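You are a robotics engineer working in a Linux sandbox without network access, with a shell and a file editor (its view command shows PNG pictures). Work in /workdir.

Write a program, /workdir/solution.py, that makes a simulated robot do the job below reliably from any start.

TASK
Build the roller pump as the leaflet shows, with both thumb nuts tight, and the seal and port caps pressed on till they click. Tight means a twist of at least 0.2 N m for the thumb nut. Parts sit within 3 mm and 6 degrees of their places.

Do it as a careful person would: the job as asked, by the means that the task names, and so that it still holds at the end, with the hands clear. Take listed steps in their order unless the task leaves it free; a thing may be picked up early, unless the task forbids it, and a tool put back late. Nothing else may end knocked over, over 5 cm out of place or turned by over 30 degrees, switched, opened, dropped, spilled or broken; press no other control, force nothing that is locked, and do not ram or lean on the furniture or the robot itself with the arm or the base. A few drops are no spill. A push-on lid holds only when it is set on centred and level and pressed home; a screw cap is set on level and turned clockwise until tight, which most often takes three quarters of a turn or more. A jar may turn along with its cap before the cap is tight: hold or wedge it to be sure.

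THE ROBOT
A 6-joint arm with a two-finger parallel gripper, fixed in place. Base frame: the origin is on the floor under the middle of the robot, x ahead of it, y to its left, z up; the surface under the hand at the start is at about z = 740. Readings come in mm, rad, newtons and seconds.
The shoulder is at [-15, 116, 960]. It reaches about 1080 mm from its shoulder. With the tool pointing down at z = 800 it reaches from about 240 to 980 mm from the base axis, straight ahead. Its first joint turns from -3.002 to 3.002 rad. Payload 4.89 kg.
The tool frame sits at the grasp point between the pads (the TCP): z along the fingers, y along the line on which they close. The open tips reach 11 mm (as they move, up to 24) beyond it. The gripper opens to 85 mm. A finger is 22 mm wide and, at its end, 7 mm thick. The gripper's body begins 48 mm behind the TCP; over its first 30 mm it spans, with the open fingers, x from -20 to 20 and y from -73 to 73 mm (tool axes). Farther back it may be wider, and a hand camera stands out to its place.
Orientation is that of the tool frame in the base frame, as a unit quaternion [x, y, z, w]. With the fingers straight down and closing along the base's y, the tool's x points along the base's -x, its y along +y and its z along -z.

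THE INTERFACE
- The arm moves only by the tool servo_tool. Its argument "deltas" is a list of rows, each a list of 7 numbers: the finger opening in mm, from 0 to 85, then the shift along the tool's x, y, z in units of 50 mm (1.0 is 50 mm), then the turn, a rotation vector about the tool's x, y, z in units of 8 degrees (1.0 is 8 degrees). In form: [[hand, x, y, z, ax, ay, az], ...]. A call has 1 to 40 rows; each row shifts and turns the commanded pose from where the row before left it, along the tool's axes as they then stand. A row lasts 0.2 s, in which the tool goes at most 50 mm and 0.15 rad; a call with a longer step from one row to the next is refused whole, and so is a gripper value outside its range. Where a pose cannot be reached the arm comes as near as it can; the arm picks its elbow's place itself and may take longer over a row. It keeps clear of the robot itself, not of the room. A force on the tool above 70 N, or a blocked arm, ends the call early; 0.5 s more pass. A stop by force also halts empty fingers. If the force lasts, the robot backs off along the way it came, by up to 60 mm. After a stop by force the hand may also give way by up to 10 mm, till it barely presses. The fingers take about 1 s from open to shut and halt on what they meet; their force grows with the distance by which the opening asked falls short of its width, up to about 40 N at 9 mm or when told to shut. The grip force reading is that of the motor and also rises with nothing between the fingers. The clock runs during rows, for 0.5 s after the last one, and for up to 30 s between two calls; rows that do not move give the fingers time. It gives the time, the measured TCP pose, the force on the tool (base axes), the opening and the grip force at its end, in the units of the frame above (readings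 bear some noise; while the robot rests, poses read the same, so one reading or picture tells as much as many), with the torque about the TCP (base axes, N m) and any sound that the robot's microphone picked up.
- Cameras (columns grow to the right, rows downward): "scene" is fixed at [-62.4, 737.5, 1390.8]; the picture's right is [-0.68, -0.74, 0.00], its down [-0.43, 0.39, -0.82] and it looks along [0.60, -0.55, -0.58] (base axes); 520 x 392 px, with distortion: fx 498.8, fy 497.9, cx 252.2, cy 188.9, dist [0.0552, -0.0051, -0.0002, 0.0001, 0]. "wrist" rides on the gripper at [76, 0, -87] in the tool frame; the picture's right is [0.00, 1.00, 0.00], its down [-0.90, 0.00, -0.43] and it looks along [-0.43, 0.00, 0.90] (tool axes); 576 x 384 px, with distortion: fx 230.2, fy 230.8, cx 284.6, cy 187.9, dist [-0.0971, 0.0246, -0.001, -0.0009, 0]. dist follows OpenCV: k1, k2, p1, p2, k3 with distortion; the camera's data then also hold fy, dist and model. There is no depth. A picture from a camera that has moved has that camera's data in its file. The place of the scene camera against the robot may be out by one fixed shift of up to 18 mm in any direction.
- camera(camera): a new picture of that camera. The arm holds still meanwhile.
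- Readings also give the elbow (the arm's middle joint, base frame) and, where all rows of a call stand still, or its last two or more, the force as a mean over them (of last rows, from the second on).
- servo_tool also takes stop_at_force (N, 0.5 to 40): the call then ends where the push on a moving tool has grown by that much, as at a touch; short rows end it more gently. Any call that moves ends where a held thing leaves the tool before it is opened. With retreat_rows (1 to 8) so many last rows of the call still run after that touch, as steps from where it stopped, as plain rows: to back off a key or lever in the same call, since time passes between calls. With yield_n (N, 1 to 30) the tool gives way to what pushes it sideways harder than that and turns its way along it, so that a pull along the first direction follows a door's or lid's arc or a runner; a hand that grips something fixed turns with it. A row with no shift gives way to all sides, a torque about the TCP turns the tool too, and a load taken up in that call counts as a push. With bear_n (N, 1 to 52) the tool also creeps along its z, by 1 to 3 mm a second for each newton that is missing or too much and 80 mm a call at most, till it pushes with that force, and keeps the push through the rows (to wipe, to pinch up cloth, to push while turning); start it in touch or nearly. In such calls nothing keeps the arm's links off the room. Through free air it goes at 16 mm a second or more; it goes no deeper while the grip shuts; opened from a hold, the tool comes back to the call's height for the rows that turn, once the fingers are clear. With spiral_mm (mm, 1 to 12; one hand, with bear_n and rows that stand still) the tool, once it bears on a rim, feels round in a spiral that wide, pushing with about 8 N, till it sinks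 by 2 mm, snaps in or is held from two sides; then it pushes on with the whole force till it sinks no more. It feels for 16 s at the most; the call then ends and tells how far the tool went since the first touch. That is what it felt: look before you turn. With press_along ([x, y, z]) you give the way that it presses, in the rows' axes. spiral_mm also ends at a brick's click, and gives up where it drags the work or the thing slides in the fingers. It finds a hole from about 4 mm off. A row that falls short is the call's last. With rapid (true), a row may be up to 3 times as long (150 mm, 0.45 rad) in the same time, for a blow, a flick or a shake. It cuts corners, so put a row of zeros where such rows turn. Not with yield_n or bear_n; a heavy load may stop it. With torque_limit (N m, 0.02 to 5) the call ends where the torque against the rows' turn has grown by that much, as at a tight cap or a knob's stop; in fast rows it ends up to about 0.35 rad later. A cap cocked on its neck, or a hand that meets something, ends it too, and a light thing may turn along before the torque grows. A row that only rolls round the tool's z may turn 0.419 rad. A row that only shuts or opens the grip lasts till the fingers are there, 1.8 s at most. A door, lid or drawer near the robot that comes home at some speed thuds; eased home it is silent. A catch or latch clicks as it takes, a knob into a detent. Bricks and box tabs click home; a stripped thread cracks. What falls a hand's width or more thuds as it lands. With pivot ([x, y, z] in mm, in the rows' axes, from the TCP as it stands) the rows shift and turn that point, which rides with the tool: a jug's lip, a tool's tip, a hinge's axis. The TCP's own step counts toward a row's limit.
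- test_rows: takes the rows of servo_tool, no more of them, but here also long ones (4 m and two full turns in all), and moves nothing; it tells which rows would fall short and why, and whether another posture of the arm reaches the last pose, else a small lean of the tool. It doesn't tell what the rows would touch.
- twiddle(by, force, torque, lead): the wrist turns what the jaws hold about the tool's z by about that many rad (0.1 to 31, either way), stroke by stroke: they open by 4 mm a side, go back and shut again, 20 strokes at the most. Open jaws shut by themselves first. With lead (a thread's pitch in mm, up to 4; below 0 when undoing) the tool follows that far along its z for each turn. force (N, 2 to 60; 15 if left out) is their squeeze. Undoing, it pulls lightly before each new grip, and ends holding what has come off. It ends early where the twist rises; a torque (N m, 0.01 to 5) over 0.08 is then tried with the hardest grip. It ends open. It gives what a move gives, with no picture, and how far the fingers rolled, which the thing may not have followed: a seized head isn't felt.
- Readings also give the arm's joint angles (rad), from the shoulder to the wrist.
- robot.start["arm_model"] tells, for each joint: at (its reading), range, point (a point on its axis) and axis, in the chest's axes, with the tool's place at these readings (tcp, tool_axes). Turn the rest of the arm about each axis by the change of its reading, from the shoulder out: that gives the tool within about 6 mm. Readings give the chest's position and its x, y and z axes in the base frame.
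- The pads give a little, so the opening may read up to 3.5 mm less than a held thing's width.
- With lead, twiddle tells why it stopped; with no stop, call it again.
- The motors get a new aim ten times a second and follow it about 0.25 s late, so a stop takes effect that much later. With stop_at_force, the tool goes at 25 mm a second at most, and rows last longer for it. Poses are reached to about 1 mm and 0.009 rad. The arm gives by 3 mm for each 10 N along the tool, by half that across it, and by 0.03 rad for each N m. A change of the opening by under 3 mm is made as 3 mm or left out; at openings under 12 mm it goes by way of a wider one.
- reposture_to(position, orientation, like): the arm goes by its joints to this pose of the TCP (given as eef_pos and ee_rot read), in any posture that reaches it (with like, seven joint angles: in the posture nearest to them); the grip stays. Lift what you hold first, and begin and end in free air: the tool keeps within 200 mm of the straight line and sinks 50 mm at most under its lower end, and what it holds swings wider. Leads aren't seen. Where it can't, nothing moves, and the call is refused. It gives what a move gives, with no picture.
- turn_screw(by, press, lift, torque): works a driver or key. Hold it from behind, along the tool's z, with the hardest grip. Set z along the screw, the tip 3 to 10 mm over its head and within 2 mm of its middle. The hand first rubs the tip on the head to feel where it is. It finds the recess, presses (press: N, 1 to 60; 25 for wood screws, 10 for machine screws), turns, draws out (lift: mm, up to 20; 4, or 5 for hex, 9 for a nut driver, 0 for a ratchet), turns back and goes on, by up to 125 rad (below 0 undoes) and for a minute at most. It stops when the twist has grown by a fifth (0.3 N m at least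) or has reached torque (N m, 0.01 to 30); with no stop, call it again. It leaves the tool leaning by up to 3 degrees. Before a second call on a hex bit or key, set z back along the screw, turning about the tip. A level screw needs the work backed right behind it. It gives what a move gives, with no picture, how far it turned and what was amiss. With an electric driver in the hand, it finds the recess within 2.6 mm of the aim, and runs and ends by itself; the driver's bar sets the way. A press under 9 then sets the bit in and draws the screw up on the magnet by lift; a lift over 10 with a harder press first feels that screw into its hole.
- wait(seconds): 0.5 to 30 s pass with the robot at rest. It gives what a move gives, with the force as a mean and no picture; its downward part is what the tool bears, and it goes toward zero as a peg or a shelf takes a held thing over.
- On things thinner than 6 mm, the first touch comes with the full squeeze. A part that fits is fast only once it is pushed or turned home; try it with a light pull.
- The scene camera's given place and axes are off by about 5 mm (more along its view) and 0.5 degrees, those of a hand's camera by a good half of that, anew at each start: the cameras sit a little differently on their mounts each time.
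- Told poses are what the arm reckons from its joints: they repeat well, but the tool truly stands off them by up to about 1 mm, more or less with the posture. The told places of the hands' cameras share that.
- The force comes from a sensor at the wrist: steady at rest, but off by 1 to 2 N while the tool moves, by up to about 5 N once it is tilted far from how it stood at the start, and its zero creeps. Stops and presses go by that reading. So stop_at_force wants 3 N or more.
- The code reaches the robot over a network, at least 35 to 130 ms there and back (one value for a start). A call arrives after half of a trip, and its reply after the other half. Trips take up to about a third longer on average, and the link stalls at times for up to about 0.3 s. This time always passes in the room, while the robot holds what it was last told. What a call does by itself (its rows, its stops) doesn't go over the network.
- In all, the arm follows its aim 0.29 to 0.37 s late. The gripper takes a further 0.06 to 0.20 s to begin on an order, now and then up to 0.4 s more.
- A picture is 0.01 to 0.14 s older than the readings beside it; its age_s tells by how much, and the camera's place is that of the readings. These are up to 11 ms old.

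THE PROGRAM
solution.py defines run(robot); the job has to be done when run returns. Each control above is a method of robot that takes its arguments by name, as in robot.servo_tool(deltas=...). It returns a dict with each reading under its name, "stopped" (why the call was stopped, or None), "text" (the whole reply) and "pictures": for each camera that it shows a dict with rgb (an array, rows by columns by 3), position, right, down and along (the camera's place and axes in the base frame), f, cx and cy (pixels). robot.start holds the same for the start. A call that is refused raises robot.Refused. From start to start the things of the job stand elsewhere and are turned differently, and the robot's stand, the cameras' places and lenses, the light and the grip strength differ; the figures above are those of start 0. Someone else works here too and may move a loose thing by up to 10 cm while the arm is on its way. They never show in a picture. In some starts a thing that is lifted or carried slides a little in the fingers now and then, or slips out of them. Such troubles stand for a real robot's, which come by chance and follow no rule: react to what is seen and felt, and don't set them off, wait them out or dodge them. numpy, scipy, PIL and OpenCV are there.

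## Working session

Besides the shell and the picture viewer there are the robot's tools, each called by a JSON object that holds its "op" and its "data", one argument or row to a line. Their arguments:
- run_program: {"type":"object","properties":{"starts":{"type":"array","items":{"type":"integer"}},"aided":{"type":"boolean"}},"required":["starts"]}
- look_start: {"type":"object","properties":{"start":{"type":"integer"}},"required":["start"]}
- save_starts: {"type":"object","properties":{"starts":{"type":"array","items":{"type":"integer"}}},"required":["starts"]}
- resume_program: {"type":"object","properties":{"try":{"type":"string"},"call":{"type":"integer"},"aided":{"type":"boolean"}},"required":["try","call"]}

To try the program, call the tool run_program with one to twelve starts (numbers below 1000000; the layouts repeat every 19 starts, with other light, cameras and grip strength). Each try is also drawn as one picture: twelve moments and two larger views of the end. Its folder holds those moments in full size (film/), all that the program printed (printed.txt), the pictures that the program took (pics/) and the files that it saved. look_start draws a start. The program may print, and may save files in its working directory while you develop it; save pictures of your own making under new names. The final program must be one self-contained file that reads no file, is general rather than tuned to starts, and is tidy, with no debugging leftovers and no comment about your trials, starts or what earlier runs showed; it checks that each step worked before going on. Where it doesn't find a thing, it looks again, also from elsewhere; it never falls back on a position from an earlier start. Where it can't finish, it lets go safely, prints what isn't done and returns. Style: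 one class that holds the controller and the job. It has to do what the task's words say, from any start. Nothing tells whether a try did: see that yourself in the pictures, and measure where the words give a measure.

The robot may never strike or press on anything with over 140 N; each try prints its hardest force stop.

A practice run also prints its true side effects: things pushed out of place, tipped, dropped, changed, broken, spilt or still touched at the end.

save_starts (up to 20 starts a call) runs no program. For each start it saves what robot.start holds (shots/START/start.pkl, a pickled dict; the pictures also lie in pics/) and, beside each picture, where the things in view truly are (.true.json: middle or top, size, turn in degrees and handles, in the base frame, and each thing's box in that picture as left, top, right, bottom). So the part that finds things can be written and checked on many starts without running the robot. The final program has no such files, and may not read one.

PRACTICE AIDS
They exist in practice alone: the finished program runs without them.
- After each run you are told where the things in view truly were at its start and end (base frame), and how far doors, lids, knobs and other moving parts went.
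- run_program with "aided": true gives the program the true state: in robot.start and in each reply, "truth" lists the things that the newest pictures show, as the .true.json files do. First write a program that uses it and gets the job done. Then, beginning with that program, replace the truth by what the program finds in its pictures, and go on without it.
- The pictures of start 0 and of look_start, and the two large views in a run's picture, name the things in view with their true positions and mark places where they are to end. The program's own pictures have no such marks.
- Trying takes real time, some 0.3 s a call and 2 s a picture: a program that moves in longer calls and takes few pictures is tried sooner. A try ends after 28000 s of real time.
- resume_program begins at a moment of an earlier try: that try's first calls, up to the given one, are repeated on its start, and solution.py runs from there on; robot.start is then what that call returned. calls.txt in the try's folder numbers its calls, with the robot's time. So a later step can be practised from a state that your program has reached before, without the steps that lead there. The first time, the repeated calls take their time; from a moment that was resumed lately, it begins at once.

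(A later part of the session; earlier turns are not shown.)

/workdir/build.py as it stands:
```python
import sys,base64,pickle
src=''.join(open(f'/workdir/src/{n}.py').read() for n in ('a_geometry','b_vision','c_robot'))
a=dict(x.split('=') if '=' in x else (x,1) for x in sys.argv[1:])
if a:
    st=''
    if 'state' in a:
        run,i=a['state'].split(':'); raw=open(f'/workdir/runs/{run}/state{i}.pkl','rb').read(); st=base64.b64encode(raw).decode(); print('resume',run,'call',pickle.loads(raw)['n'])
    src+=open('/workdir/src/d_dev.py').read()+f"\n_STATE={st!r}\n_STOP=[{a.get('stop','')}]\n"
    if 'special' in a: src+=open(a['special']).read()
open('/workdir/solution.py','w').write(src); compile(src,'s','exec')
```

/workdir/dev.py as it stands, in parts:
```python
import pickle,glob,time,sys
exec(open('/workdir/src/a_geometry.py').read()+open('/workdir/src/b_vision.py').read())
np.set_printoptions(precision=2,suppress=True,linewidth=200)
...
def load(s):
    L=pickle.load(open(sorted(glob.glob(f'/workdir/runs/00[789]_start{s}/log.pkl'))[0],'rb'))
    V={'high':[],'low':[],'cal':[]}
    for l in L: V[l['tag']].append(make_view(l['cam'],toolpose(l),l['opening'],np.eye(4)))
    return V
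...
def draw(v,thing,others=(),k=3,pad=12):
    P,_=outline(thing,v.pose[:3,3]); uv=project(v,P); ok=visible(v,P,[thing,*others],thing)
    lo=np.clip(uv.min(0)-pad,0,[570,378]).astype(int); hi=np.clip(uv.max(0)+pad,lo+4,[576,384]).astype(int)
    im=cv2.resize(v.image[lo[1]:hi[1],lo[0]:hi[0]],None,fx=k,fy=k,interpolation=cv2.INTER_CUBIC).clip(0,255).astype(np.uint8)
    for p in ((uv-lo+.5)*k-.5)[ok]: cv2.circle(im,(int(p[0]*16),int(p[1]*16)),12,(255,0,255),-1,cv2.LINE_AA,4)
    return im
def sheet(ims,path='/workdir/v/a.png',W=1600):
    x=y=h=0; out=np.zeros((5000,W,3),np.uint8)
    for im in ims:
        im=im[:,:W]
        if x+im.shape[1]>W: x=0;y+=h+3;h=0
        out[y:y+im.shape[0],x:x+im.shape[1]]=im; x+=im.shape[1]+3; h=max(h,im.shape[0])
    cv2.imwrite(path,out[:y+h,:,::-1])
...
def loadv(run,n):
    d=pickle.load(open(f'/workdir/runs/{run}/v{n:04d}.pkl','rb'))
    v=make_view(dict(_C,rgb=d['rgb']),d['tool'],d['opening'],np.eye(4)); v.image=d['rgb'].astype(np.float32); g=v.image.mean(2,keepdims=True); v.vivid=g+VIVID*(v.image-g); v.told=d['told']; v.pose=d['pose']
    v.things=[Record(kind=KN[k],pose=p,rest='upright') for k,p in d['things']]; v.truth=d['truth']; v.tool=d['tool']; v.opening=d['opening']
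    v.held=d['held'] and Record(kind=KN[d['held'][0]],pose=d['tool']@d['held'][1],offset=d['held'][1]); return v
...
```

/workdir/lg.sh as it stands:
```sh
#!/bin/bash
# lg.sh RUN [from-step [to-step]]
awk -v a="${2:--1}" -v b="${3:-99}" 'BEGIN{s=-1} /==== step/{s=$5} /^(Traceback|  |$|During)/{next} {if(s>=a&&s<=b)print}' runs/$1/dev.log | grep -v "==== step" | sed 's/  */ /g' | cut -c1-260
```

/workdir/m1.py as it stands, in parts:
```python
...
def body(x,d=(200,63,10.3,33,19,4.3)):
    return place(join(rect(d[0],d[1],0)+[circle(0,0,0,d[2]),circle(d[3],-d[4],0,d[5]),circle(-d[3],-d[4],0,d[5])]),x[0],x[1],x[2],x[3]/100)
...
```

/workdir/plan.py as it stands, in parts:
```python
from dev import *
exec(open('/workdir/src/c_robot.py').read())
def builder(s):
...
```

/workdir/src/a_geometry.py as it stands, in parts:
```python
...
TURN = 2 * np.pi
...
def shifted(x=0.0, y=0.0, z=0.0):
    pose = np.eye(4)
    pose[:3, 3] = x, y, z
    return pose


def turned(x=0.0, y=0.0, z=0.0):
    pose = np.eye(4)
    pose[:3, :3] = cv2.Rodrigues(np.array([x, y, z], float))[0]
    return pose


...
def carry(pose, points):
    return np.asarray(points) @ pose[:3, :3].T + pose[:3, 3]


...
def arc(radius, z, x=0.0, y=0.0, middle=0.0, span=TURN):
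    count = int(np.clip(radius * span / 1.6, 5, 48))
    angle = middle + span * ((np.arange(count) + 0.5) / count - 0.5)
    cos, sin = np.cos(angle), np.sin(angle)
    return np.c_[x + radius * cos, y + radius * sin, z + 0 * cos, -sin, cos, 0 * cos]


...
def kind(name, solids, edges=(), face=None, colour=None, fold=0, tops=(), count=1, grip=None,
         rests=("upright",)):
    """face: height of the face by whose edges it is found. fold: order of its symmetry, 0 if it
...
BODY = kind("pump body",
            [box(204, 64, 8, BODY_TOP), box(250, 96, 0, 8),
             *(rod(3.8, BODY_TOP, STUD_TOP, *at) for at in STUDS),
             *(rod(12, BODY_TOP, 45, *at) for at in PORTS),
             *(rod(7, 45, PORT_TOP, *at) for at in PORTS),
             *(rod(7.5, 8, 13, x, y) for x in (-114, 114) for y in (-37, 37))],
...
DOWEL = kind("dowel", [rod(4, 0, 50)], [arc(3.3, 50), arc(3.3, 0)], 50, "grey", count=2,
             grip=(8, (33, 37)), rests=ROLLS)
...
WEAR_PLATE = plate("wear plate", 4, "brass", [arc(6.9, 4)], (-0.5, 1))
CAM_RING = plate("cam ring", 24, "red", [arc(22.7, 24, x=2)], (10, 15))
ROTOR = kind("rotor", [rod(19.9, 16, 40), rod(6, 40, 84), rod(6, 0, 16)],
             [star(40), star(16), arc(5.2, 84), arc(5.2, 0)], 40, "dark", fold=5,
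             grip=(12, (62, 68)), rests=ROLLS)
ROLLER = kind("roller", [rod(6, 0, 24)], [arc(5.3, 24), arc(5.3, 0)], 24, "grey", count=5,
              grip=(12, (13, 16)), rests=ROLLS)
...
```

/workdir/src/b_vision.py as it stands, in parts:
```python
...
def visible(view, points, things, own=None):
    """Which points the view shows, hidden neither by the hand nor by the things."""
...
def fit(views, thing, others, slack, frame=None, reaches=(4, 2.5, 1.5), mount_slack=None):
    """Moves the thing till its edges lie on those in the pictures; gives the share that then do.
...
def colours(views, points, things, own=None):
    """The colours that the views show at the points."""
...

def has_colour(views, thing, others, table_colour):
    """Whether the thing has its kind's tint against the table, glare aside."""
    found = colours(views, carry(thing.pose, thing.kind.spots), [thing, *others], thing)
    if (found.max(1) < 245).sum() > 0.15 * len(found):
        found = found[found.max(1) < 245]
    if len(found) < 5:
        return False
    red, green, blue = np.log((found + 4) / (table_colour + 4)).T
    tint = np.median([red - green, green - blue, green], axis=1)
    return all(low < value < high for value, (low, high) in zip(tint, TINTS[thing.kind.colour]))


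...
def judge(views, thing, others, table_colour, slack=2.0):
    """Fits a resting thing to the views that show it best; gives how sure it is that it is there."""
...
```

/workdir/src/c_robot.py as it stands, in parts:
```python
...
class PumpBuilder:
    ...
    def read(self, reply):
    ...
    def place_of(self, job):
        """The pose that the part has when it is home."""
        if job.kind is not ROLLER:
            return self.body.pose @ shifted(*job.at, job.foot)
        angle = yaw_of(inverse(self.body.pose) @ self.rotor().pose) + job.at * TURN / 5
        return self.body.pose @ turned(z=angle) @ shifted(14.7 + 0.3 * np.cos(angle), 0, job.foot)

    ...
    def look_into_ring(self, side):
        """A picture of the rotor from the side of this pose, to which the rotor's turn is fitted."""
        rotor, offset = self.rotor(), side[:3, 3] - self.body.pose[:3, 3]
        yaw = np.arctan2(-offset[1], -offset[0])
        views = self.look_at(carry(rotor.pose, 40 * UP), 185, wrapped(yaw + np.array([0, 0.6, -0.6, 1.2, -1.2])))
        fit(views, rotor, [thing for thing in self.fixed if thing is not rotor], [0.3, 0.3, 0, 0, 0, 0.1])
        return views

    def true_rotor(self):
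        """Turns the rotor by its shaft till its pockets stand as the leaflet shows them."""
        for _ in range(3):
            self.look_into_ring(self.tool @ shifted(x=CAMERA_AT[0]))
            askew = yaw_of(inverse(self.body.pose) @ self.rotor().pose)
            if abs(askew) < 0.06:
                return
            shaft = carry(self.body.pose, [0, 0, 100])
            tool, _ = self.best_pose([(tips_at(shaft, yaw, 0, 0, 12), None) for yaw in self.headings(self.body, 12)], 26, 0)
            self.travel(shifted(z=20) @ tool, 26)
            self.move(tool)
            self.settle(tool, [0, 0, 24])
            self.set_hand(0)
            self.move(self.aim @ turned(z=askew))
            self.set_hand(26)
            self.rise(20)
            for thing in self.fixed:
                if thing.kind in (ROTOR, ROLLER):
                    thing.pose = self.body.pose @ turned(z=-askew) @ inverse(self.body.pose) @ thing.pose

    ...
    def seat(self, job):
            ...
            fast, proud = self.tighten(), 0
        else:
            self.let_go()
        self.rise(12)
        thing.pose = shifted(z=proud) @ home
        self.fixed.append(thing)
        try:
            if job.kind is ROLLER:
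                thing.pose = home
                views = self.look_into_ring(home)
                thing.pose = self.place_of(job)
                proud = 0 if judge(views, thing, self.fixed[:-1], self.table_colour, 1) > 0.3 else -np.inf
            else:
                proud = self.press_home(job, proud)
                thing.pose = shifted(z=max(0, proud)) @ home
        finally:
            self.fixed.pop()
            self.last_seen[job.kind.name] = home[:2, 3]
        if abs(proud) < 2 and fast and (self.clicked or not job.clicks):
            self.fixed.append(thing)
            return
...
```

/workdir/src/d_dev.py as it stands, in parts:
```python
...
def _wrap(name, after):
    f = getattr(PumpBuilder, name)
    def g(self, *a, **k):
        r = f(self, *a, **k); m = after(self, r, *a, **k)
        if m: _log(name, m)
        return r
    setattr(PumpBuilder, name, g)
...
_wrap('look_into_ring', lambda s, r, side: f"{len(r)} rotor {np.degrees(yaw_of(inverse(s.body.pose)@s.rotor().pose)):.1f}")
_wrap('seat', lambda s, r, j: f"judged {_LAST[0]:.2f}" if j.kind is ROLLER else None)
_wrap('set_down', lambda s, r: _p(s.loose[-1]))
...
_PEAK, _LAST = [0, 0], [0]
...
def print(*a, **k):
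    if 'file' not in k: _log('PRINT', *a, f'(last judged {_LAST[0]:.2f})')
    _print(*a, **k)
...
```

```bash
cd /workdir && for r in 021_start0 021_start1 021_start13; do echo == $r; ./lg.sh $r 6 6 | head -30; done
```

```text
== 021_start0
[251 454s] look_into_ring 1 rotor -0.5
[251 454s] plan_grip roller [419. 260. 752.] 0.89 lean 0 roll 0.06 span 333 open +16 tool in thing [ 4.8 1.3 37.4]
[262 471s] pick share 0.80 w 12.0 offset [ 5.7 -0. 37.3]
[264 478s] check_held d [0. 0.1 0. ] rot [0. 0.2 0. ] share 0.57 slid 0.2 truth d [-0. -0.7 0.3] tilt 1
[266 481s] insert foot 54.3 (release 54) off [0.1 0.1] F [1.4, -0.7, 1.4]
[271 494s] look_into_ring 1 rotor -0.5
[271 494s] PRINT the roller isn't home; trying again (last judged 0.00)
[272 496s] plan_grip roller [440. 492. 752.] 0.85 lean 0 roll -0.02 span 505 open +16 tool in thing [-3.8 -3.3 37.4]
[283 512s] pick share 0.63 w 12.0 offset [-5.4 0. 38. ]
[285 518s] check_held d [0. 0.1 0.2] rot [-0. 0.3 -0. ] share 0.84 slid 0.2 truth d [0.5 0.5 0.5] tilt 0
[290 525s] reply servo_tool ['bear_n'] [[659.9, 230.3, 843.8]] w 12.0 F [0.9, 0.1, 10.0]
[292 544s] reply servo_tool ['bear_n', 'spiral_mm'] ['the tool went since the first touch: [-0.3, -0.6, -0.3]', [659.0, 228.9, 843.4]] w 11.6 F [1.8, 0.8, 6.7]
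[294 562s] reply servo_tool ['bear_n', 'spiral_mm'] ['the tool went since the first touch: [-0.2, -0.5, -0.1]', [658.6, 228.1, 843.1]] w 11.6 F [2.6, 0.6, 6.8]
[295 563s] PRINT the roller won't go in; trying again (last judged 0.63)
[300 577s] set_down roller [569. 190. 752.] 0.63
[300 577s] plan_grip roller [538. 249. 752.] 0.81 lean 0 roll -0.03 span 431 open +16 tool in thing [ 4.8 1.3 37.4]
[307 590s] pick share 0.71 w 11.6 offset [ 4.6 -0. 37.4]
[309 596s] check_held d [ 0.1 0.2 -0. ] rot [ 0. -0.3 0. ] share 0.67 slid 0.5 truth d [-0.4 -0.1 0.5] tilt 0
[316 606s] reply servo_tool ['bear_n'] [[661.4, 231.5, 843.2]] w 11.6 F [0.3, -0.2, 8.1]
[318 617s] reply servo_tool ['bear_n', 'spiral_mm'] ['the tool went since the first touch: [-8.8, -2.5, 0.0]', [652.7, 228.7, 843.5]] w 11.6 F [1.4, -2.8, 9.7]
[320 628s] reply servo_tool ['bear_n', 'spiral_mm'] ['the tool went since the first touch: [-2.8, -6.9, 0.5]', [648.6, 223.5, 843.9]] w 11.6 F [0.0, -2.1, 9.2]
[321 629s] PRINT the roller won't go in; trying again (last judged 0.71)
[326 643s] set_down roller [571. 251. 752.] 0.71
[326 643s] plan_grip roller [701. 292. 760.] 0.72 lean 9 roll -2.92 span 641 open +16 tool in thing [11.1 -0. 36. ]
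[335 666s] pick share 0.89 w 12.0 offset [-5.9 0. 37. ]
[339 679s] set_down roller [751. 280. 752.] 0.89
[339 679s] plan_grip roller [751. 280. 752.] 0.89 lean 0 roll -0.58 span 641 open +16 tool in thing [-4.8 1.3 37.4]
[346 692s] pick share 0.70 w 12.0 offset [ 4.6 0. 37.6]
[348 699s] check_held d [-0.3 0.3 0.3] rot [-0. -0.6 0. ] share 0.50 slid 0.6 truth d [ 0.2 -0.3 0.4] tilt 1
[351 704s] reply servo_tool ['bear_n'] [[662.2, 230.6, 843.3]] w 12.0 F [-0.4, -0.9, 8.1]
== 021_start1
[283 525s] look_into_ring 1 rotor 1.0
[283 525s] plan_grip roller [437. 261. 752.] 0.81 lean 0 roll 0.05 span 349 open +16 tool in thing [ 4.8 1.3 37.4]
[290 538s] pick share 0.77 w 11.7 offset [ 5.2 -0. 37.2]
[292 545s] check_held d [-0.5 0.2 -0.2] rot [-0. -0.7 0. ] share 0.82 slid 0.8 truth d [ 0.8 0.1 -0.1] tilt 1
[294 548s] insert foot 54.2 (release 54) off [-0.1 -0.5] F [-0.3, 1.0, 0.8]
[299 561s] look_into_ring 1 rotor -0.2
[299 561s] PRINT the roller isn't home; trying again (last judged 0.00)
[300 562s] plan_grip roller [603. 604. 752.] 0.81 lean 0 roll -0.04 span 709 open +16 tool in thing [ 3.8 3.3 37.4]
[311 579s] pick share 0.77 w 12.1 offset [ 4.7 -0. 36.5]
[313 586s] check_held d [-0. -0. -0.8] rot [-0. -1.1 -0. ] share 0.90 slid 0.7 truth d [ 0.1 0.6 -0.4] tilt 1
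[320 596s] reply servo_tool ['bear_n'] [[659.2, 129.4, 841.6]] w 12.1 F [-2.5, 0.6, 9.2]
[322 614s] reply servo_tool ['bear_n', 'spiral_mm'] ['the tool went since the first touch: [-7.8, -2.2, -0.2]', [651.0, 127.4, 841.5]] w 12.1 F [0.1, -2.4, 8.3]
[324 632s] reply servo_tool ['bear_n', 'spiral_mm'] ['the tool went since the first touch: [0.3, -0.7, -0.5]', [650.5, 128.3, 841.2]] w 12.1 F [-2.0, 0.0, 8.1]
[325 633s] PRINT the roller won't go in; trying again (last judged 0.77)
[330 648s] set_down roller [570. 119. 752.] 0.77
[330 648s] plan_grip roller [747. 172. 752.] 0.78 lean 0 roll 0.32 span 603 open +16 tool in thing [ 4.8 -1.3 37.4]
[341 666s] pick share 0.63 w 12.1 offset [ 5.2 -0. 36.6]
[343 673s] check_held d [-0. -0. -0.7] rot [-0. -0.9 0. ] share 0.80 slid 0.5 truth d [ 0.2 -0.5 -0.1] tilt 0
[350 682s] reply servo_tool ['bear_n'] [[659.1, 129.6, 842.0]] w 12.1 F [-3.2, 0.5, 9.7]
[352 700s] reply servo_tool ['bear_n', 'spiral_mm'] ['the tool went since the first touch: [-5.6, 2.0, -0.2]', [653.2, 131.3, 841.8]] w 12.1 F [-2.4, -1.9, 7.3]
[354 718s] reply servo_tool ['bear_n', 'spiral_mm'] ['the tool went since the first touch: [-0.7, 1.1, -0.4]', [653.4, 132.5, 841.7]] w 12.1 F [-3.4, 1.8, 6.8]
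[355 720s] PRINT the roller won't go in; trying again (last judged 0.63)
[360 732s] set_down roller [750. 119. 752.] 0.63
[360 732s] plan_grip roller [570. 119. 752.] 0.77 lean 0 roll -0.03 span 416 open +16 tool in thing [ 3.8 3.3 37.4]
[371 751s] pick share 0.65 w 12.1 offset [ 5.3 0. 38. ]
[373 757s] check_held d [ 0.1 0.1 -0.4] rot [ 0. -1.6 0. ] share 0.78 slid 0.9 truth d [ 0.9 0.3 -0.1] tilt 1
[377 763s] reply servo_tool ['bear_n'] [[659.4, 129.5, 843.6]] w 12.1 F [-2.8, -0.2, 9.8]
[379 782s] reply servo_tool ['bear_n', 'spiral_mm'] ['the tool went since the first touch: [-1.1, -1.2, -0.2]', [658.2, 128.1, 843.3]] w 12.1 F [-4.1, 1.7, 8.0]
[381 800s] reply servo_tool ['bear_n', 'spiral_mm'] ['the tool went since the first touch: [-0.1, -0.6, -0.4]', [658.0, 127.6, 842.8]] w 11.7 F [-2.0, 2.8, 6.9]
[382 801s] PRINT the roller won't go in; trying again (last judged 0.65)
== 021_start13
[260 510s] look_into_ring 1 rotor 0.4
[260 510s] plan_grip roller [755. 167. 751.] 0.73 lean 0 roll 0.05 span 609 open +16 tool in thing [ 5. -0. 37.4]
[267 524s] pick share 0.61 w 12.0 offset [ 5. 0. 37.5]
[269 531s] check_held d [ 0.3 -0.1 -1.1] rot [-0. -0.3 -0. ] share 0.81 slid 0.8 truth d [ 0.2 0.5 -0.6] tilt 1
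[271 534s] insert foot 54.1 (release 54) off [-0.4 -0.2] F [-0.5, -0.1, 0.5]
[276 547s] look_into_ring 1 rotor -0.7
[276 547s] PRINT the roller isn't home; trying again (last judged 0.00)
[277 549s] plan_grip roller [740. 31. 752.] 0.68 lean 0 roll 0.01 span 575 open +16 tool in thing [ 4.9 -0.8 37.4]
[284 563s] pick share 0.56 w 11.6 offset [ 5.1 -0. 37.8]
[286 570s] check_held d [ 0.2 0.1 -1.1] rot [-0. -1.1 0. ] share 0.78 slid 0.6 truth d [ 0.2 0.4 -1.2] tilt 1
[289 575s] reply servo_tool ['bear_n'] [[859.4, 79.7, 842.6]] w 11.6 F [-1.9, 0.4, 10.0]
[291 593s] reply servo_tool ['bear_n', 'spiral_mm'] ['the tool went since the first touch: [-1.2, -1.2, -0.7]', [858.1, 78.9, 842.0]] w 11.6 F [1.4, 1.9, 7.6]
[293 612s] reply servo_tool ['bear_n', 'spiral_mm'] ['the tool went since the first touch: [-0.2, 0.0, -0.6]', [857.2, 78.0, 841.2]] w 11.6 F [0.2, -0.6, 7.7]
[294 613s] PRINT the roller won't go in; trying again (last judged 0.56)
[299 628s] set_down roller [769. 70. 751.] 0.56
[299 628s] plan_grip roller [902. 494. 751.] 0.67 lean 17 roll -0.14 span 796 open +16 tool in thing [-2.1 -1.2 37.8]
[310 646s] pick share 0.56 w 12.0 offset [ 8.6 -0. 37. ]
[314 658s] set_down roller [680. 490. 751.] 0.56
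[314 658s] plan_grip roller [769. 70. 751.] 0.56 lean 0 roll -0.09 span 608 open +16 tool in thing [ 4.9 0.9 37.4]
[325 678s] pick share 0.58 w 12.0 offset [ 5.1 0. 37.4]
[327 685s] check_held d [ 0. -0.2 -0.8] rot [-0. -1.1 -0. ] share 0.88 slid 0.6 truth d [-0.2 -0.2 -0.6] tilt 0
[334 694s] reply servo_tool ['bear_n'] [[858.9, 79.3, 842.1]] w 12.0 F [-1.8, 0.3, 9.4]
[336 713s] reply servo_tool ['bear_n', 'spiral_mm'] ['the tool went since the first touch: [-2.6, 3.0, -0.4]', [856.2, 82.4, 841.7]] w 11.6 F [-3.8, -0.8, 8.4]
[338 731s] reply servo_tool ['bear_n', 'spiral_mm'] ['the tool went since the first touch: [-1.9, 0.9, -0.7]', [854.4, 83.6, 840.9]] w 11.6 F [-6.4, -0.1, 9.9]
[339 732s] PRINT the roller won't go in; trying again (last judged 0.58)
[344 747s] set_down roller [771. 69. 751.] 0.58
[344 747s] plan_grip roller [771. 69. 751.] 0.58 lean 0 roll 0.17 span 609 open +16 tool in thing [ 4.8 1.4 37.4]
[351 760s] pick share 0.63 w 12.0 offset [ 5. 0. 37.4]
[353 766s] check_held d [ 0.1 -0. -1. ] rot [-0. -1. 0.] share 0.70 slid 0.7 truth d [ 0.3 0.3 -0.6] tilt 0
[356 771s] reply servo_tool ['bear_n'] [[858.3, 79.7, 842.5]] w 12.0 F [-2.9, 0.4, 10.6]
```

```bash
cd /workdir && cat > t9.py <<'E'
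from dev import *
ims=[]
for run,ns in (('021_start0',(251,271)),('021_start1',(283,299)),('021_start13',(260,276))):
    st=pickle.load(open(f'runs/{run}/state6.pkl','rb')); tc=st['table_colour']
    for n in ns:
        v=loadv(run,n); body=v.things[0]; rotor=[t for t in v.things if t.kind is ROTOR][0]
        fixed=[t for t in v.things if t.kind in (BODY,DOWEL,CAM_RING,ROTOR,WEAR_PLATE)]
        for k in range(5):
            a=k*TURN/5
            th=Record(kind=ROLLER,pose=body.pose@turned(z=a)@shifted(14.7+0.3*np.cos(a),0,42))
            pts=carry(th.pose,np.vstack([arc(r,24.2)[:,:3] for r in (1.5,3,4)]))
            vis=visible(v,pts,fixed).mean()
            c=colours([v],pts,fixed)
            sh=fit([v],th,fixed,[1,1,0,0,0,.1],reaches=(2.5,1.5,1.5))
            if len(c):
                r,g,b=np.log((c+4)/(tc+4)).T
                print(run,n,k,f'vis {vis:.2f} share {sh:.2f}',np.median([r-g,g-b,g],axis=1),np.std([r-g,g-b,g],axis=1))
        ims.append(draw(v,rotor,fixed,k=5,pad=15))
sheet(ims)
E
python3 t9.py
```

```text
021_start0 251 0 vis 1.00 share 0.36 [ 0.29  0.73 -0.89] [0.02 0.05 0.06]
021_start0 251 1 vis 0.13 share 0.00 [ 0.26  0.29 -0.66] [0.07 0.11 0.14]
021_start0 251 2 vis 1.00 share 0.39 [ 0.43  0.61 -1.35] [0.36 0.2  0.65]
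021_start0 251 3 vis 1.00 share 0.66 [ 0.27  0.72 -0.96] [0.02 0.07 0.32]
021_start0 251 4 vis 1.00 share 0.55 [ 0.27  0.73 -0.77] [0.01 0.06 0.16]
021_start0 271 0 vis 1.00 share 0.88 [ 0.06 -0.08 -0.43] [0.02 0.01 0.2 ]
021_start0 271 1 vis 1.00 share 0.50 [ 0.36  0.57 -1.69] [0.15 0.15 0.68]
021_start0 271 2 vis 0.68 share 0.39 [ 1.21 -0.02 -2.52] [0.48 0.13 0.96]
021_start0 271 3 vis 0.74 share 0.42 [ 0.69  0.4  -1.62] [0.33 0.3  0.71]
021_start0 271 4 vis 1.00 share 0.41 [ 0.31  0.44 -2.3 ] [0.18 0.16 0.86]
021_start1 283 0 vis 1.00 share 0.18 [ 0.31  0.82 -1.34] [0.07 0.13 0.32]
021_start1 283 1 vis 0.26 share 0.15 [ 0.26  0.21 -1.04] [0.1  0.11 0.29]
021_start1 283 2 vis 1.00 share 0.34 [ 0.44  0.74 -1.39] [0.13 0.26 0.32]
021_start1 283 3 vis 1.00 share 0.39 [ 0.29  0.79 -1.4 ] [0.05 0.1  0.33]
021_start1 283 4 vis 1.00 share 0.51 [ 0.27  0.8  -1.15] [0.03 0.14 0.38]
021_start1 299 0 vis 1.00 share 0.78 [ 0.04 -0.07 -0.44] [0.01 0.01 0.2 ]
021_start1 299 1 vis 1.00 share 0.47 [ 0.27  0.74 -0.89] [0.01 0.05 0.13]
021_start1 299 2 vis 0.74 share 0.36 [ 0.65  0.51 -1.87] [0.26 0.3  0.7 ]
021_start1 299 3 vis 0.71 share 0.38 [ 0.59  0.39 -1.65] [0.22 0.26 0.55]
021_start1 299 4 vis 1.00 share 0.52 [ 0.29  0.71 -1.44] [0.04 0.18 0.42]
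021_start13 260 0 vis 1.00 share 0.31 [ 0.54  0.7  -2.15] [0.26 0.2  0.54]
021_start13 260 2 vis 1.00 share 0.36 [ 0.31  0.76 -1.31] [0.32 0.13 0.51]
021_start13 260 3 vis 1.00 share 0.47 [ 0.28  0.77 -1.01] [0.04 0.09 0.28]
021_start13 260 4 vis 1.00 share 0.46 [ 0.28  0.83 -1.37] [0.05 0.16 0.36]
021_start13 276 0 vis 1.00 share 0.93 [ 0.04 -0.07 -0.4 ] [0.01 0.01 0.24]
021_start13 276 1 vis 1.00 share 0.54 [ 0.3   0.77 -1.18] [0.07 0.16 0.34]
021_start13 276 2 vis 0.58 share 0.18 [ 0.69  0.18 -1.92] [0.28 0.21 0.68]
021_start13 276 3 vis 0.81 share 0.48 [ 0.83  0.32 -2.06] [0.3  0.22 0.56]
021_start13 276 4 vis 1.00 share 0.30 [ 0.32  0.61 -1.65] [0.08 0.14 0.68]
```

View /workdir/v/a.png

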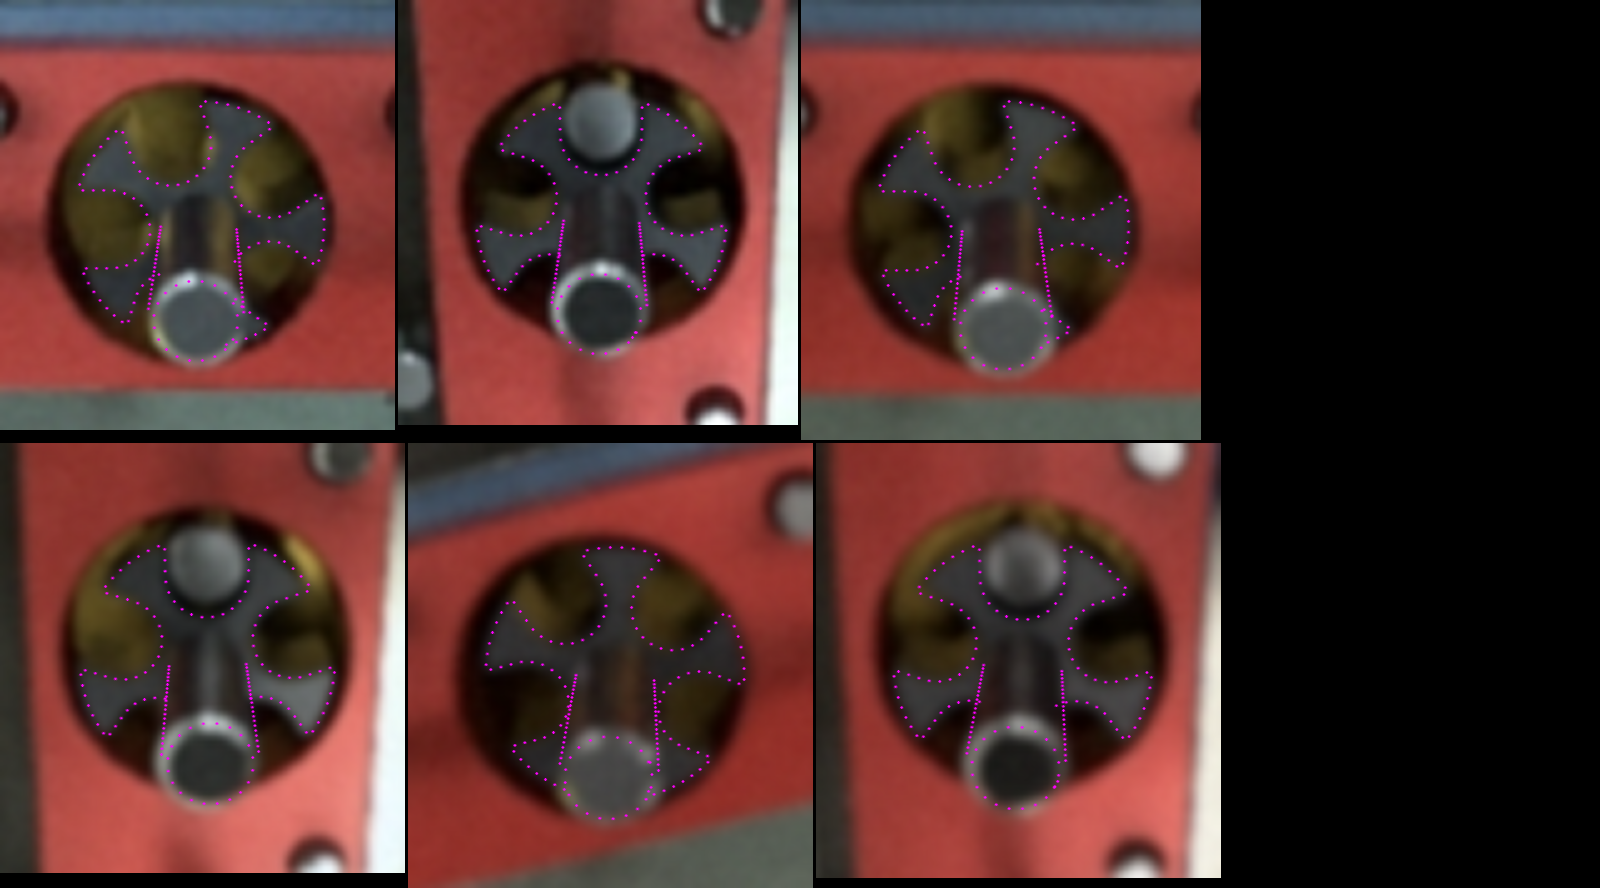

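```bash
cd /workdir && python3 - <<'E'
p='src/b_vision.py'; s=open(p).read()
s=s.replace('''def has_colour(views, thing, others, table_colour):
    """Whether the thing has its kind's tint against the table, glare aside."""
    found = colours(views, carry(thing.pose, thing.kind.spots), [thing, *others], thing)
''','''def has_colour(views, thing, others, table_colour, spots=None):
    """Whether the thing, or these spots of it, have its kind's tint against the table, glare aside."""
    spots = carry(thing.pose, thing.kind.spots if spots is None else spots)
    found = colours(views, spots, [thing, *others], thing)
''')
open(p,'w').write(s)
p='src/c_robot.py'; s=open(p).read()
s=s.replace('''                thing.pose = home
                views = self.look_into_ring(home)
                thing.pose = self.place_of(job)
                proud = 0 if judge(views, thing, self.fixed[:-1], self.table_colour, 1) > 0.3 else -np.inf
''','''                thing.pose = home
                proud = 0 if self.pocket_is_full(job) else -np.inf
''')
s=s.replace('''    def true_rotor(self):''','''    def pocket_is_full(self, job):
        """Whether a roller's grey top shows in the pocket, where else the brass wear plate does."""
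        views = self.look_into_ring(self.place_of(job))
        top = np.vstack([arc(radius, ROLLER.height + 0.2)[:, :3] for radius in (1.5, 3, 4)])
        return has_colour(views, Record(kind=ROLLER, pose=self.place_of(job)), self.fixed, self.table_colour, top)

    def true_rotor(self):''')
open(p,'w').write(s)
p='src/d_dev.py'; s=open(p).read()
s=s.replace('''_wrap('seat', lambda s, r, j: f"judged {_LAST[0]:.2f}" if j.kind is ROLLER else None)''','''_wrap('pocket_is_full', lambda s, r, j: f"{r}")''')
open(p,'w').write(s)
E
python3 build.py dev
```

```text
(no output)
```

{"op": "run_program", "data": {
  "starts": [0,2,6,7,12,13],
  "aided": true
}}

```text
start 0: the program ran to its end; ended at 1664 s after 712 calls; force stops 0; side effects: none; picture: runs/022_start0/film.png
truly, at the start (base frame, mm): bronze bushing middle [574.0, 346.0, 747.0], turned -155.0 degrees; pump dowel middle [549.0, 618.0, 773.0], turned -94.0 degrees; pump dowel middle [538.0, 442.0, 773.0], turned -94.0 degrees; pump rotor middle [494.0, 323.0, 782.0], turned 94.0 degrees; pump roller middle [440.0, 491.0, 752.0], turned -131.0 degrees; pump roller middle [419.0, 260.0, 752.0], turned -16.0 degrees; pump roller middle [622.0, 442.0, 752.0], turned 127.0 degrees; pump roller middle [537.0, 249.0, 752.0], turned 115.0 degrees; brass wear plate middle [507.0, 37.0, 756.0], turned -87.0 degrees; cam ring middle [617.0, 16.0, 752.0], turned -99.0 degrees; pump cover middle [726.0, 13.0, 748.0], turned 47.0 degrees; thick washer middle [512.0, -55.0, 756.0], turned -87.0 degrees; thick washer middle [515.0, -105.0, 756.0], turned -87.0 degrees; thumb nut middle [431.0, -62.0, 747.0], turned 146.0 degrees; port cap middle [752.0, 188.0, 749.0], turned 123.0 degrees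; thumb nut middle [612.0, -103.0, 747.0], turned 100.0 degrees
truly, at the end (base frame, mm): pump dowel middle [641.0, 283.0, 789.0], turned -103.0 degrees; pump dowel middle [641.0, 217.0, 789.0], turned -164.0 degrees; pump rotor middle [660.0, 250.0, 808.0], turned 57.0 degrees; brass wear plate middle [660.0, 250.0, 780.0], turned -90.0 degrees; cam ring middle [660.0, 250.0, 794.0], turned -90.0 degrees; pump cover middle [660.0, 250.0, 814.0], turned -90.0 degrees; thick washer middle [660.0, 294.0, 820.0], turned -90.0 degrees; thick washer middle [660.0, 206.0, 820.0], turned -47.0 degrees; thumb nut middle [660.0, 294.0, 829.0], turned 179.0 degrees; port cap middle [660.0, 334.0, 795.0], turned -177.0 degrees; thumb nut middle [660.0, 206.0, 829.0], turned 120.0 degrees; port cap middle [660.0, 166.0, 795.0], turned -64.0 degrees; shaft seal middle [660.0, 250.0, 825.0], turned 26.0 degrees; parts board middle [546.0, 530.0, 750.0], turned -94.0 degrees; leaflet middle [955.0, 309.0, 873.0], turned -88.0 degrees; plate rest middle [510.0, -13.0, 747.0], turned -87.0 degrees
the fingers missed the washer; trying again
the fingers missed the washer; trying again
the fingers missed the washer; trying again
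the fingers missed the washer; trying again
The pump is built.

start 2: the program ran to its end; ended at 695 s after 314 calls; force stops 0; side effects: none; picture: runs/022_start2/film.png
truly, at the start (base frame, mm): bronze bushing middle [633.0, 609.0, 747.0], turned 28.0 degrees; pump dowel middle [611.0, 546.0, 773.0], turned -94.0 degrees; pump dowel middle [598.0, 371.0, 773.0], turned -94.0 degrees; pump rotor middle [811.0, 269.0, 782.0], turned 145.0 degrees; pump roller middle [675.0, 622.0, 752.0], turned -91.0 degrees; pump roller middle [777.0, 134.0, 746.0], turned 80.0 degrees; pump roller middle [642.0, 193.0, 752.0], turned -101.0 degrees; pump roller middle [501.0, 151.0, 752.0], turned 57.0 degrees; pump roller middle [571.0, 319.0, 752.0], turned -156.0 degrees; brass wear plate middle [552.0, -10.0, 756.0], turned -93.0 degrees; cam ring middle [691.0, 0.0, 752.0], turned 162.0 degrees; pump cover middle [778.0, -245.0, 748.0], turned -9.0 degrees; thick washer middle [548.0, -102.0, 756.0], turned -93.0 degrees; thick washer middle [545.0, -152.0, 756.0], turned -93.0 degrees; thumb nut middle [642.0, 254.0, 747.0], turned -134.0 degrees; port cap middle [830.0, -58.0, 749.0], turned -27.0 degrees
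truly, at the end (base frame, mm): bronze bushing middle [633.0, 609.0, 747.0], turned 28.0 degrees; pump dowel middle [691.0, 167.0, 789.0], turned -144.0 degrees; pump dowel middle [621.0, 236.0, 744.0], turned -97.0 degrees; pump rotor middle [811.0, 269.0, 782.0], turned 145.0 degrees; pump roller middle [675.0, 622.0, 752.0], turned -91.0 degrees; pump roller middle [777.0, 134.0, 746.0], turned 80.0 degrees; pump roller middle [642.0, 193.0, 752.0], turned -101.0 degrees; pump roller middle [501.0, 151.0, 752.0], turned 57.0 degrees; pump roller middle [571.0, 319.0, 752.0], turned -156.0 degrees; brass wear plate middle [552.0, -10.0, 756.0], turned -93.0 degrees; cam ring middle [691.0, 0.0, 752.0], turned 162.0 degrees; pump cover middle [778.0, -245.0, 748.0], turned -9.0 degrees; thick washer middle [548.0, -102.0, 756.0], turned -93.0 degrees; thick washer middle [545.0, -152.0, 756.0], turned -93.0 degrees; thumb nut middle [642.0, 254.0, 747.0], turned -134.0 degrees; port cap middle [830.0, -58.0, 749.0], turned -27.0 degrees
the dowel slipped out of the fingers; trying again
no room to take the dowel; trying again
no room to take the dowel; trying again
no room to take the dowel; trying again
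no room to take the dowel; trying again
no room to take the dowel; trying again
no room to take the dowel; trying again
no room to take the dowel; trying again
no room to take the dowel; trying again
Stopped: too many attempts failed. Not put in: dowel, bushing, wear plate, cam ring, rotor, roller, roller, roller, roller, roller, cover, washer, washer, thumb nut, thumb nut, seal, port cap, port cap.

start 6: the program ran to its end; ended at 1500 s after 565 calls; force stops 0; side effects: none; picture: runs/022_start6/film.png
truly, at the start (base frame, mm): bronze bushing middle [488.0, 185.0, 759.0], turned -171.0 degrees; pump dowel middle [670.0, 563.0, 773.0], turned -71.0 degrees; pump dowel middle [727.0, 397.0, 773.0], turned -71.0 degrees; pump rotor middle [468.0, 392.0, 782.0], turned -44.0 degrees; pump roller middle [544.0, 300.0, 752.0], turned -92.0 degrees; pump roller middle [669.0, 317.0, 760.0], turned 103.0 degrees; pump roller middle [512.0, 633.0, 752.0], turned 107.0 degrees; pump roller middle [627.0, 647.0, 752.0], turned -76.0 degrees; pump roller middle [493.0, 86.0, 752.0], turned 15.0 degrees; brass wear plate middle [484.0, -39.0, 756.0], turned -88.0 degrees; cam ring middle [622.0, -2.0, 752.0], turned -115.0 degrees; pump cover middle [525.0, 189.0, 748.0], turned 37.0 degrees; thick washer middle [487.0, -131.0, 756.0], turned -88.0 degrees; thick washer middle [489.0, -181.0, 756.0], turned -88.0 degrees; thumb nut middle [429.0, 173.0, 747.0], turned 108.0 degrees; port cap middle [642.0, -164.0, 749.0], turned 33.0 degrees
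truly, at the end (base frame, mm): pump dowel middle [641.0, 167.0, 789.0], turned -130.0 degrees; pump dowel middle [641.0, 233.0, 789.0], turned -61.0 degrees; pump rotor middle [660.0, 200.0, 808.0], turned -90.0 degrees; brass wear plate middle [660.0, 200.0, 780.0], turned -90.0 degrees; cam ring middle [660.0, 200.0, 794.0], turned -90.0 degrees; pump cover middle [660.0, 200.0, 814.0], turned -90.0 degrees; thick washer middle [660.0, 156.0, 820.0], turned 2.0 degrees; thumb nut middle [660.0, 156.0, 829.0], turned 108.0 degrees; port cap middle [660.0, 116.0, 795.0], turned -7.0 degrees; thumb nut middle [660.0, 244.0, 829.0], turned 119.0 degrees; port cap middle [660.0, 284.0, 795.0], turned -134.0 degrees; shaft seal middle [660.0, 200.0, 825.0], turned 29.0 degrees; parts board middle [700.0, 481.0, 750.0], turned -71.0 degrees; leaflet middle [943.0, 240.0, 873.0], turned -90.0 degrees
the fingers missed the washer; trying again
The pump is built.

start 7: the program ran to its end; ended at 1569 s after 639 calls; force stops 0; side effects: none; picture: runs/022_start7/film.png
truly, at the start (base frame, mm): bronze bushing middle [779.0, 352.0, 747.0], turned -3.0 degrees; pump dowel middle [554.0, 464.0, 773.0], turned -72.0 degrees; pump dowel middle [609.0, 297.0, 773.0], turned -72.0 degrees; pump rotor middle [867.0, 435.0, 782.0], turned -83.0 degrees; pump roller middle [610.0, 190.0, 752.0], turned -92.0 degrees; pump roller middle [497.0, 227.0, 752.0], turned 49.0 degrees; pump roller middle [803.0, 390.0, 752.0], turned 134.0 degrees; pump roller middle [489.0, 125.0, 752.0], turned -150.0 degrees; pump roller middle [644.0, 136.0, 752.0], turned 52.0 degrees; brass wear plate middle [520.0, -27.0, 756.0], turned -85.0 degrees; cam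 ring middle [695.0, -117.0, 752.0], turned 114.0 degrees; pump cover middle [569.0, -339.0, 748.0], turned -99.0 degrees; thick washer middle [528.0, -119.0, 756.0], turned -85.0 degrees; thick washer middle [533.0, -169.0, 756.0], turned -85.0 degrees; thumb nut middle [518.0, -228.0, 747.0], turned -174.0 degrees; port cap middle [616.0, 37.0, 749.0], turned 9.0 degrees
truly, at the end (base frame, mm): pump dowel middle [691.0, 183.0, 789.0], turned -82.0 degrees; pump dowel middle [691.0, 117.0, 789.0], turned -111.0 degrees; pump rotor middle [710.0, 151.0, 808.0], turned -89.0 degrees; brass wear plate middle [710.0, 150.0, 780.0], turned -90.0 degrees; cam ring middle [710.0, 150.0, 794.0], turned -90.0 degrees; pump cover middle [710.0, 150.0, 814.0], turned -90.0 degrees; thick washer middle [710.0, 106.0, 820.0], turned -5.0 degrees; thumb nut middle [710.0, 106.0, 829.0], turned -140.0 degrees; port cap middle [710.0, 66.0, 795.0], turned -51.0 degrees; thumb nut middle [710.0, 194.0, 829.0], turned 56.0 degrees; port cap middle [710.0, 234.0, 795.0], turned -79.0 degrees; shaft seal middle [710.0, 150.0, 825.0], turned 8.0 degrees; parts board middle [583.0, 381.0, 750.0], turned -72.0 degrees; leaflet middle [1014.0, 117.0, 873.0], turned -90.0 degrees; plate rest middle [534.0, -79.0, 747.0], turned -81.0 degrees
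the fingers missed the washer; trying again
the fingers missed the washer; trying again
The pump is built.

start 12: the program ran to its end; ended at 1600 s after 649 calls; force stops 0; side effects: none; picture: runs/022_start12/film.png
truly, at the start (base frame, mm): bronze bushing middle [520.0, 284.0, 747.0], turned -152.0 degrees; pump dowel middle [762.0, 591.0, 773.0], turned -87.0 degrees; pump dowel middle [770.0, 415.0, 773.0], turned -87.0 degrees; pump rotor middle [708.0, 665.0, 782.0], turned -9.0 degrees; pump roller middle [852.0, 427.0, 752.0], turned -140.0 degrees; pump roller middle [589.0, 368.0, 752.0], turned 125.0 degrees; pump roller middle [718.0, 242.0, 760.0], turned -110.0 degrees; pump roller middle [873.0, 216.0, 752.0], turned -9.0 degrees; pump roller middle [824.0, 261.0, 752.0], turned 135.0 degrees; brass wear plate middle [609.0, 13.0, 756.0], turned -97.0 degrees; cam ring middle [728.0, -256.0, 752.0], turned 37.0 degrees; pump cover middle [876.0, -33.0, 748.0], turned 1.0 degrees; thick washer middle [597.0, -78.0, 756.0], turned -97.0 degrees; thick washer middle [591.0, -128.0, 756.0], turned -97.0 degrees; thumb nut middle [629.0, 283.0, 747.0], turned -84.0 degrees; port cap middle [732.0, -113.0, 749.0], turned -41.0 degrees
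truly, at the end (base frame, mm): pump dowel middle [741.0, 283.0, 789.0], turned -95.0 degrees; pump dowel middle [741.0, 217.0, 789.0], turned -138.0 degrees; pump rotor middle [760.0, 250.0, 808.0], turned -18.0 degrees; brass wear plate middle [760.0, 250.0, 780.0], turned -90.0 degrees; cam ring middle [760.0, 250.0, 794.0], turned -90.0 degrees; pump cover middle [760.0, 250.0, 814.0], turned -90.0 degrees; thick washer middle [759.0, 294.0, 820.0], turned -1.0 degrees; thick washer middle [759.0, 206.0, 820.0], turned -48.0 degrees; thumb nut middle [760.0, 206.0, 829.0], turned -100.0 degrees; port cap middle [760.0, 166.0, 795.0], turned 49.0 degrees; thumb nut middle [760.0, 294.0, 829.0], turned -138.0 degrees; port cap middle [760.0, 334.0, 795.0], turned -158.0 degrees; shaft seal middle [760.0, 250.0, 825.0], turned 105.0 degrees; parts board middle [768.0, 503.0, 750.0], turned -87.0 degrees; leaflet middle [1026.0, 341.0, 873.0], turned -86.0 degrees
the port cap isn't where it was; trying again
The pump is built.

start 13: the program ran to its end; ended at 1824 s after 740 calls; force stops 0; side effects: none; picture: runs/022_start13/film.png
truly, at the start (base frame, mm): bronze bushing middle [734.0, 544.0, 747.0], turned 66.0 degrees; pump dowel middle [800.0, 463.0, 773.0], turned -90.0 degrees; pump dowel middle [800.0, 287.0, 773.0], turned -90.0 degrees; pump rotor middle [665.0, 469.0, 782.0], turned 110.0 degrees; pump roller middle [755.0, 167.0, 752.0], turned -81.0 degrees; pump roller middle [902.0, 494.0, 752.0], turned -121.0 degrees; pump roller middle [923.0, 208.0, 752.0], turned 134.0 degrees; pump roller middle [740.0, 31.0, 752.0], turned 47.0 degrees; pump roller middle [694.0, 402.0, 752.0], turned 134.0 degrees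; brass wear plate middle [684.0, -97.0, 756.0], turned -69.0 degrees; cam ring middle [720.0, 106.0, 752.0], turned -12.0 degrees; pump cover middle [1080.0, -123.0, 748.0], turned 93.0 degrees; thick washer middle [717.0, -183.0, 756.0], turned -69.0 degrees; thick washer middle [734.0, -230.0, 756.0], turned -69.0 degrees; thumb nut middle [848.0, -348.0, 747.0], turned 21.0 degrees; port cap middle [845.0, -140.0, 749.0], turned -77.0 degrees
truly, at the end (base frame, mm): pump dowel middle [841.0, 133.0, 789.0], turned -80.0 degrees; pump dowel middle [841.0, 67.0, 789.0], turned -120.0 degrees; pump rotor middle [860.0, 99.0, 808.0], turned 55.0 degrees; brass wear plate middle [860.0, 100.0, 780.0], turned -90.0 degrees; cam ring middle [860.0, 100.0, 794.0], turned -90.0 degrees; pump cover middle [860.0, 100.0, 814.0], turned -90.0 degrees; thick washer middle [860.0, 56.0, 820.0], turned -1.0 degrees; thumb nut middle [860.0, 144.0, 829.0], turned 48.0 degrees; port cap middle [860.0, 16.0, 795.0], turned -117.0 degrees; thumb nut middle [860.0, 56.0, 829.0], turned -58.0 degrees; port cap middle [860.0, 184.0, 795.0], turned -97.0 degrees; shaft seal middle [860.0, 100.0, 825.0], turned 137.0 degrees; parts board middle [802.0, 375.0, 750.0], turned -90.0 degrees; leaflet middle [1129.0, 213.0, 873.0], turned -94.0 degrees; plate rest middle [702.0, -144.0, 747.0], turned -69.0 degrees
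no room to take the roller; trying again
no room to take the roller; trying again
the thumb nut isn't where it was; trying again
The pump is built.
```

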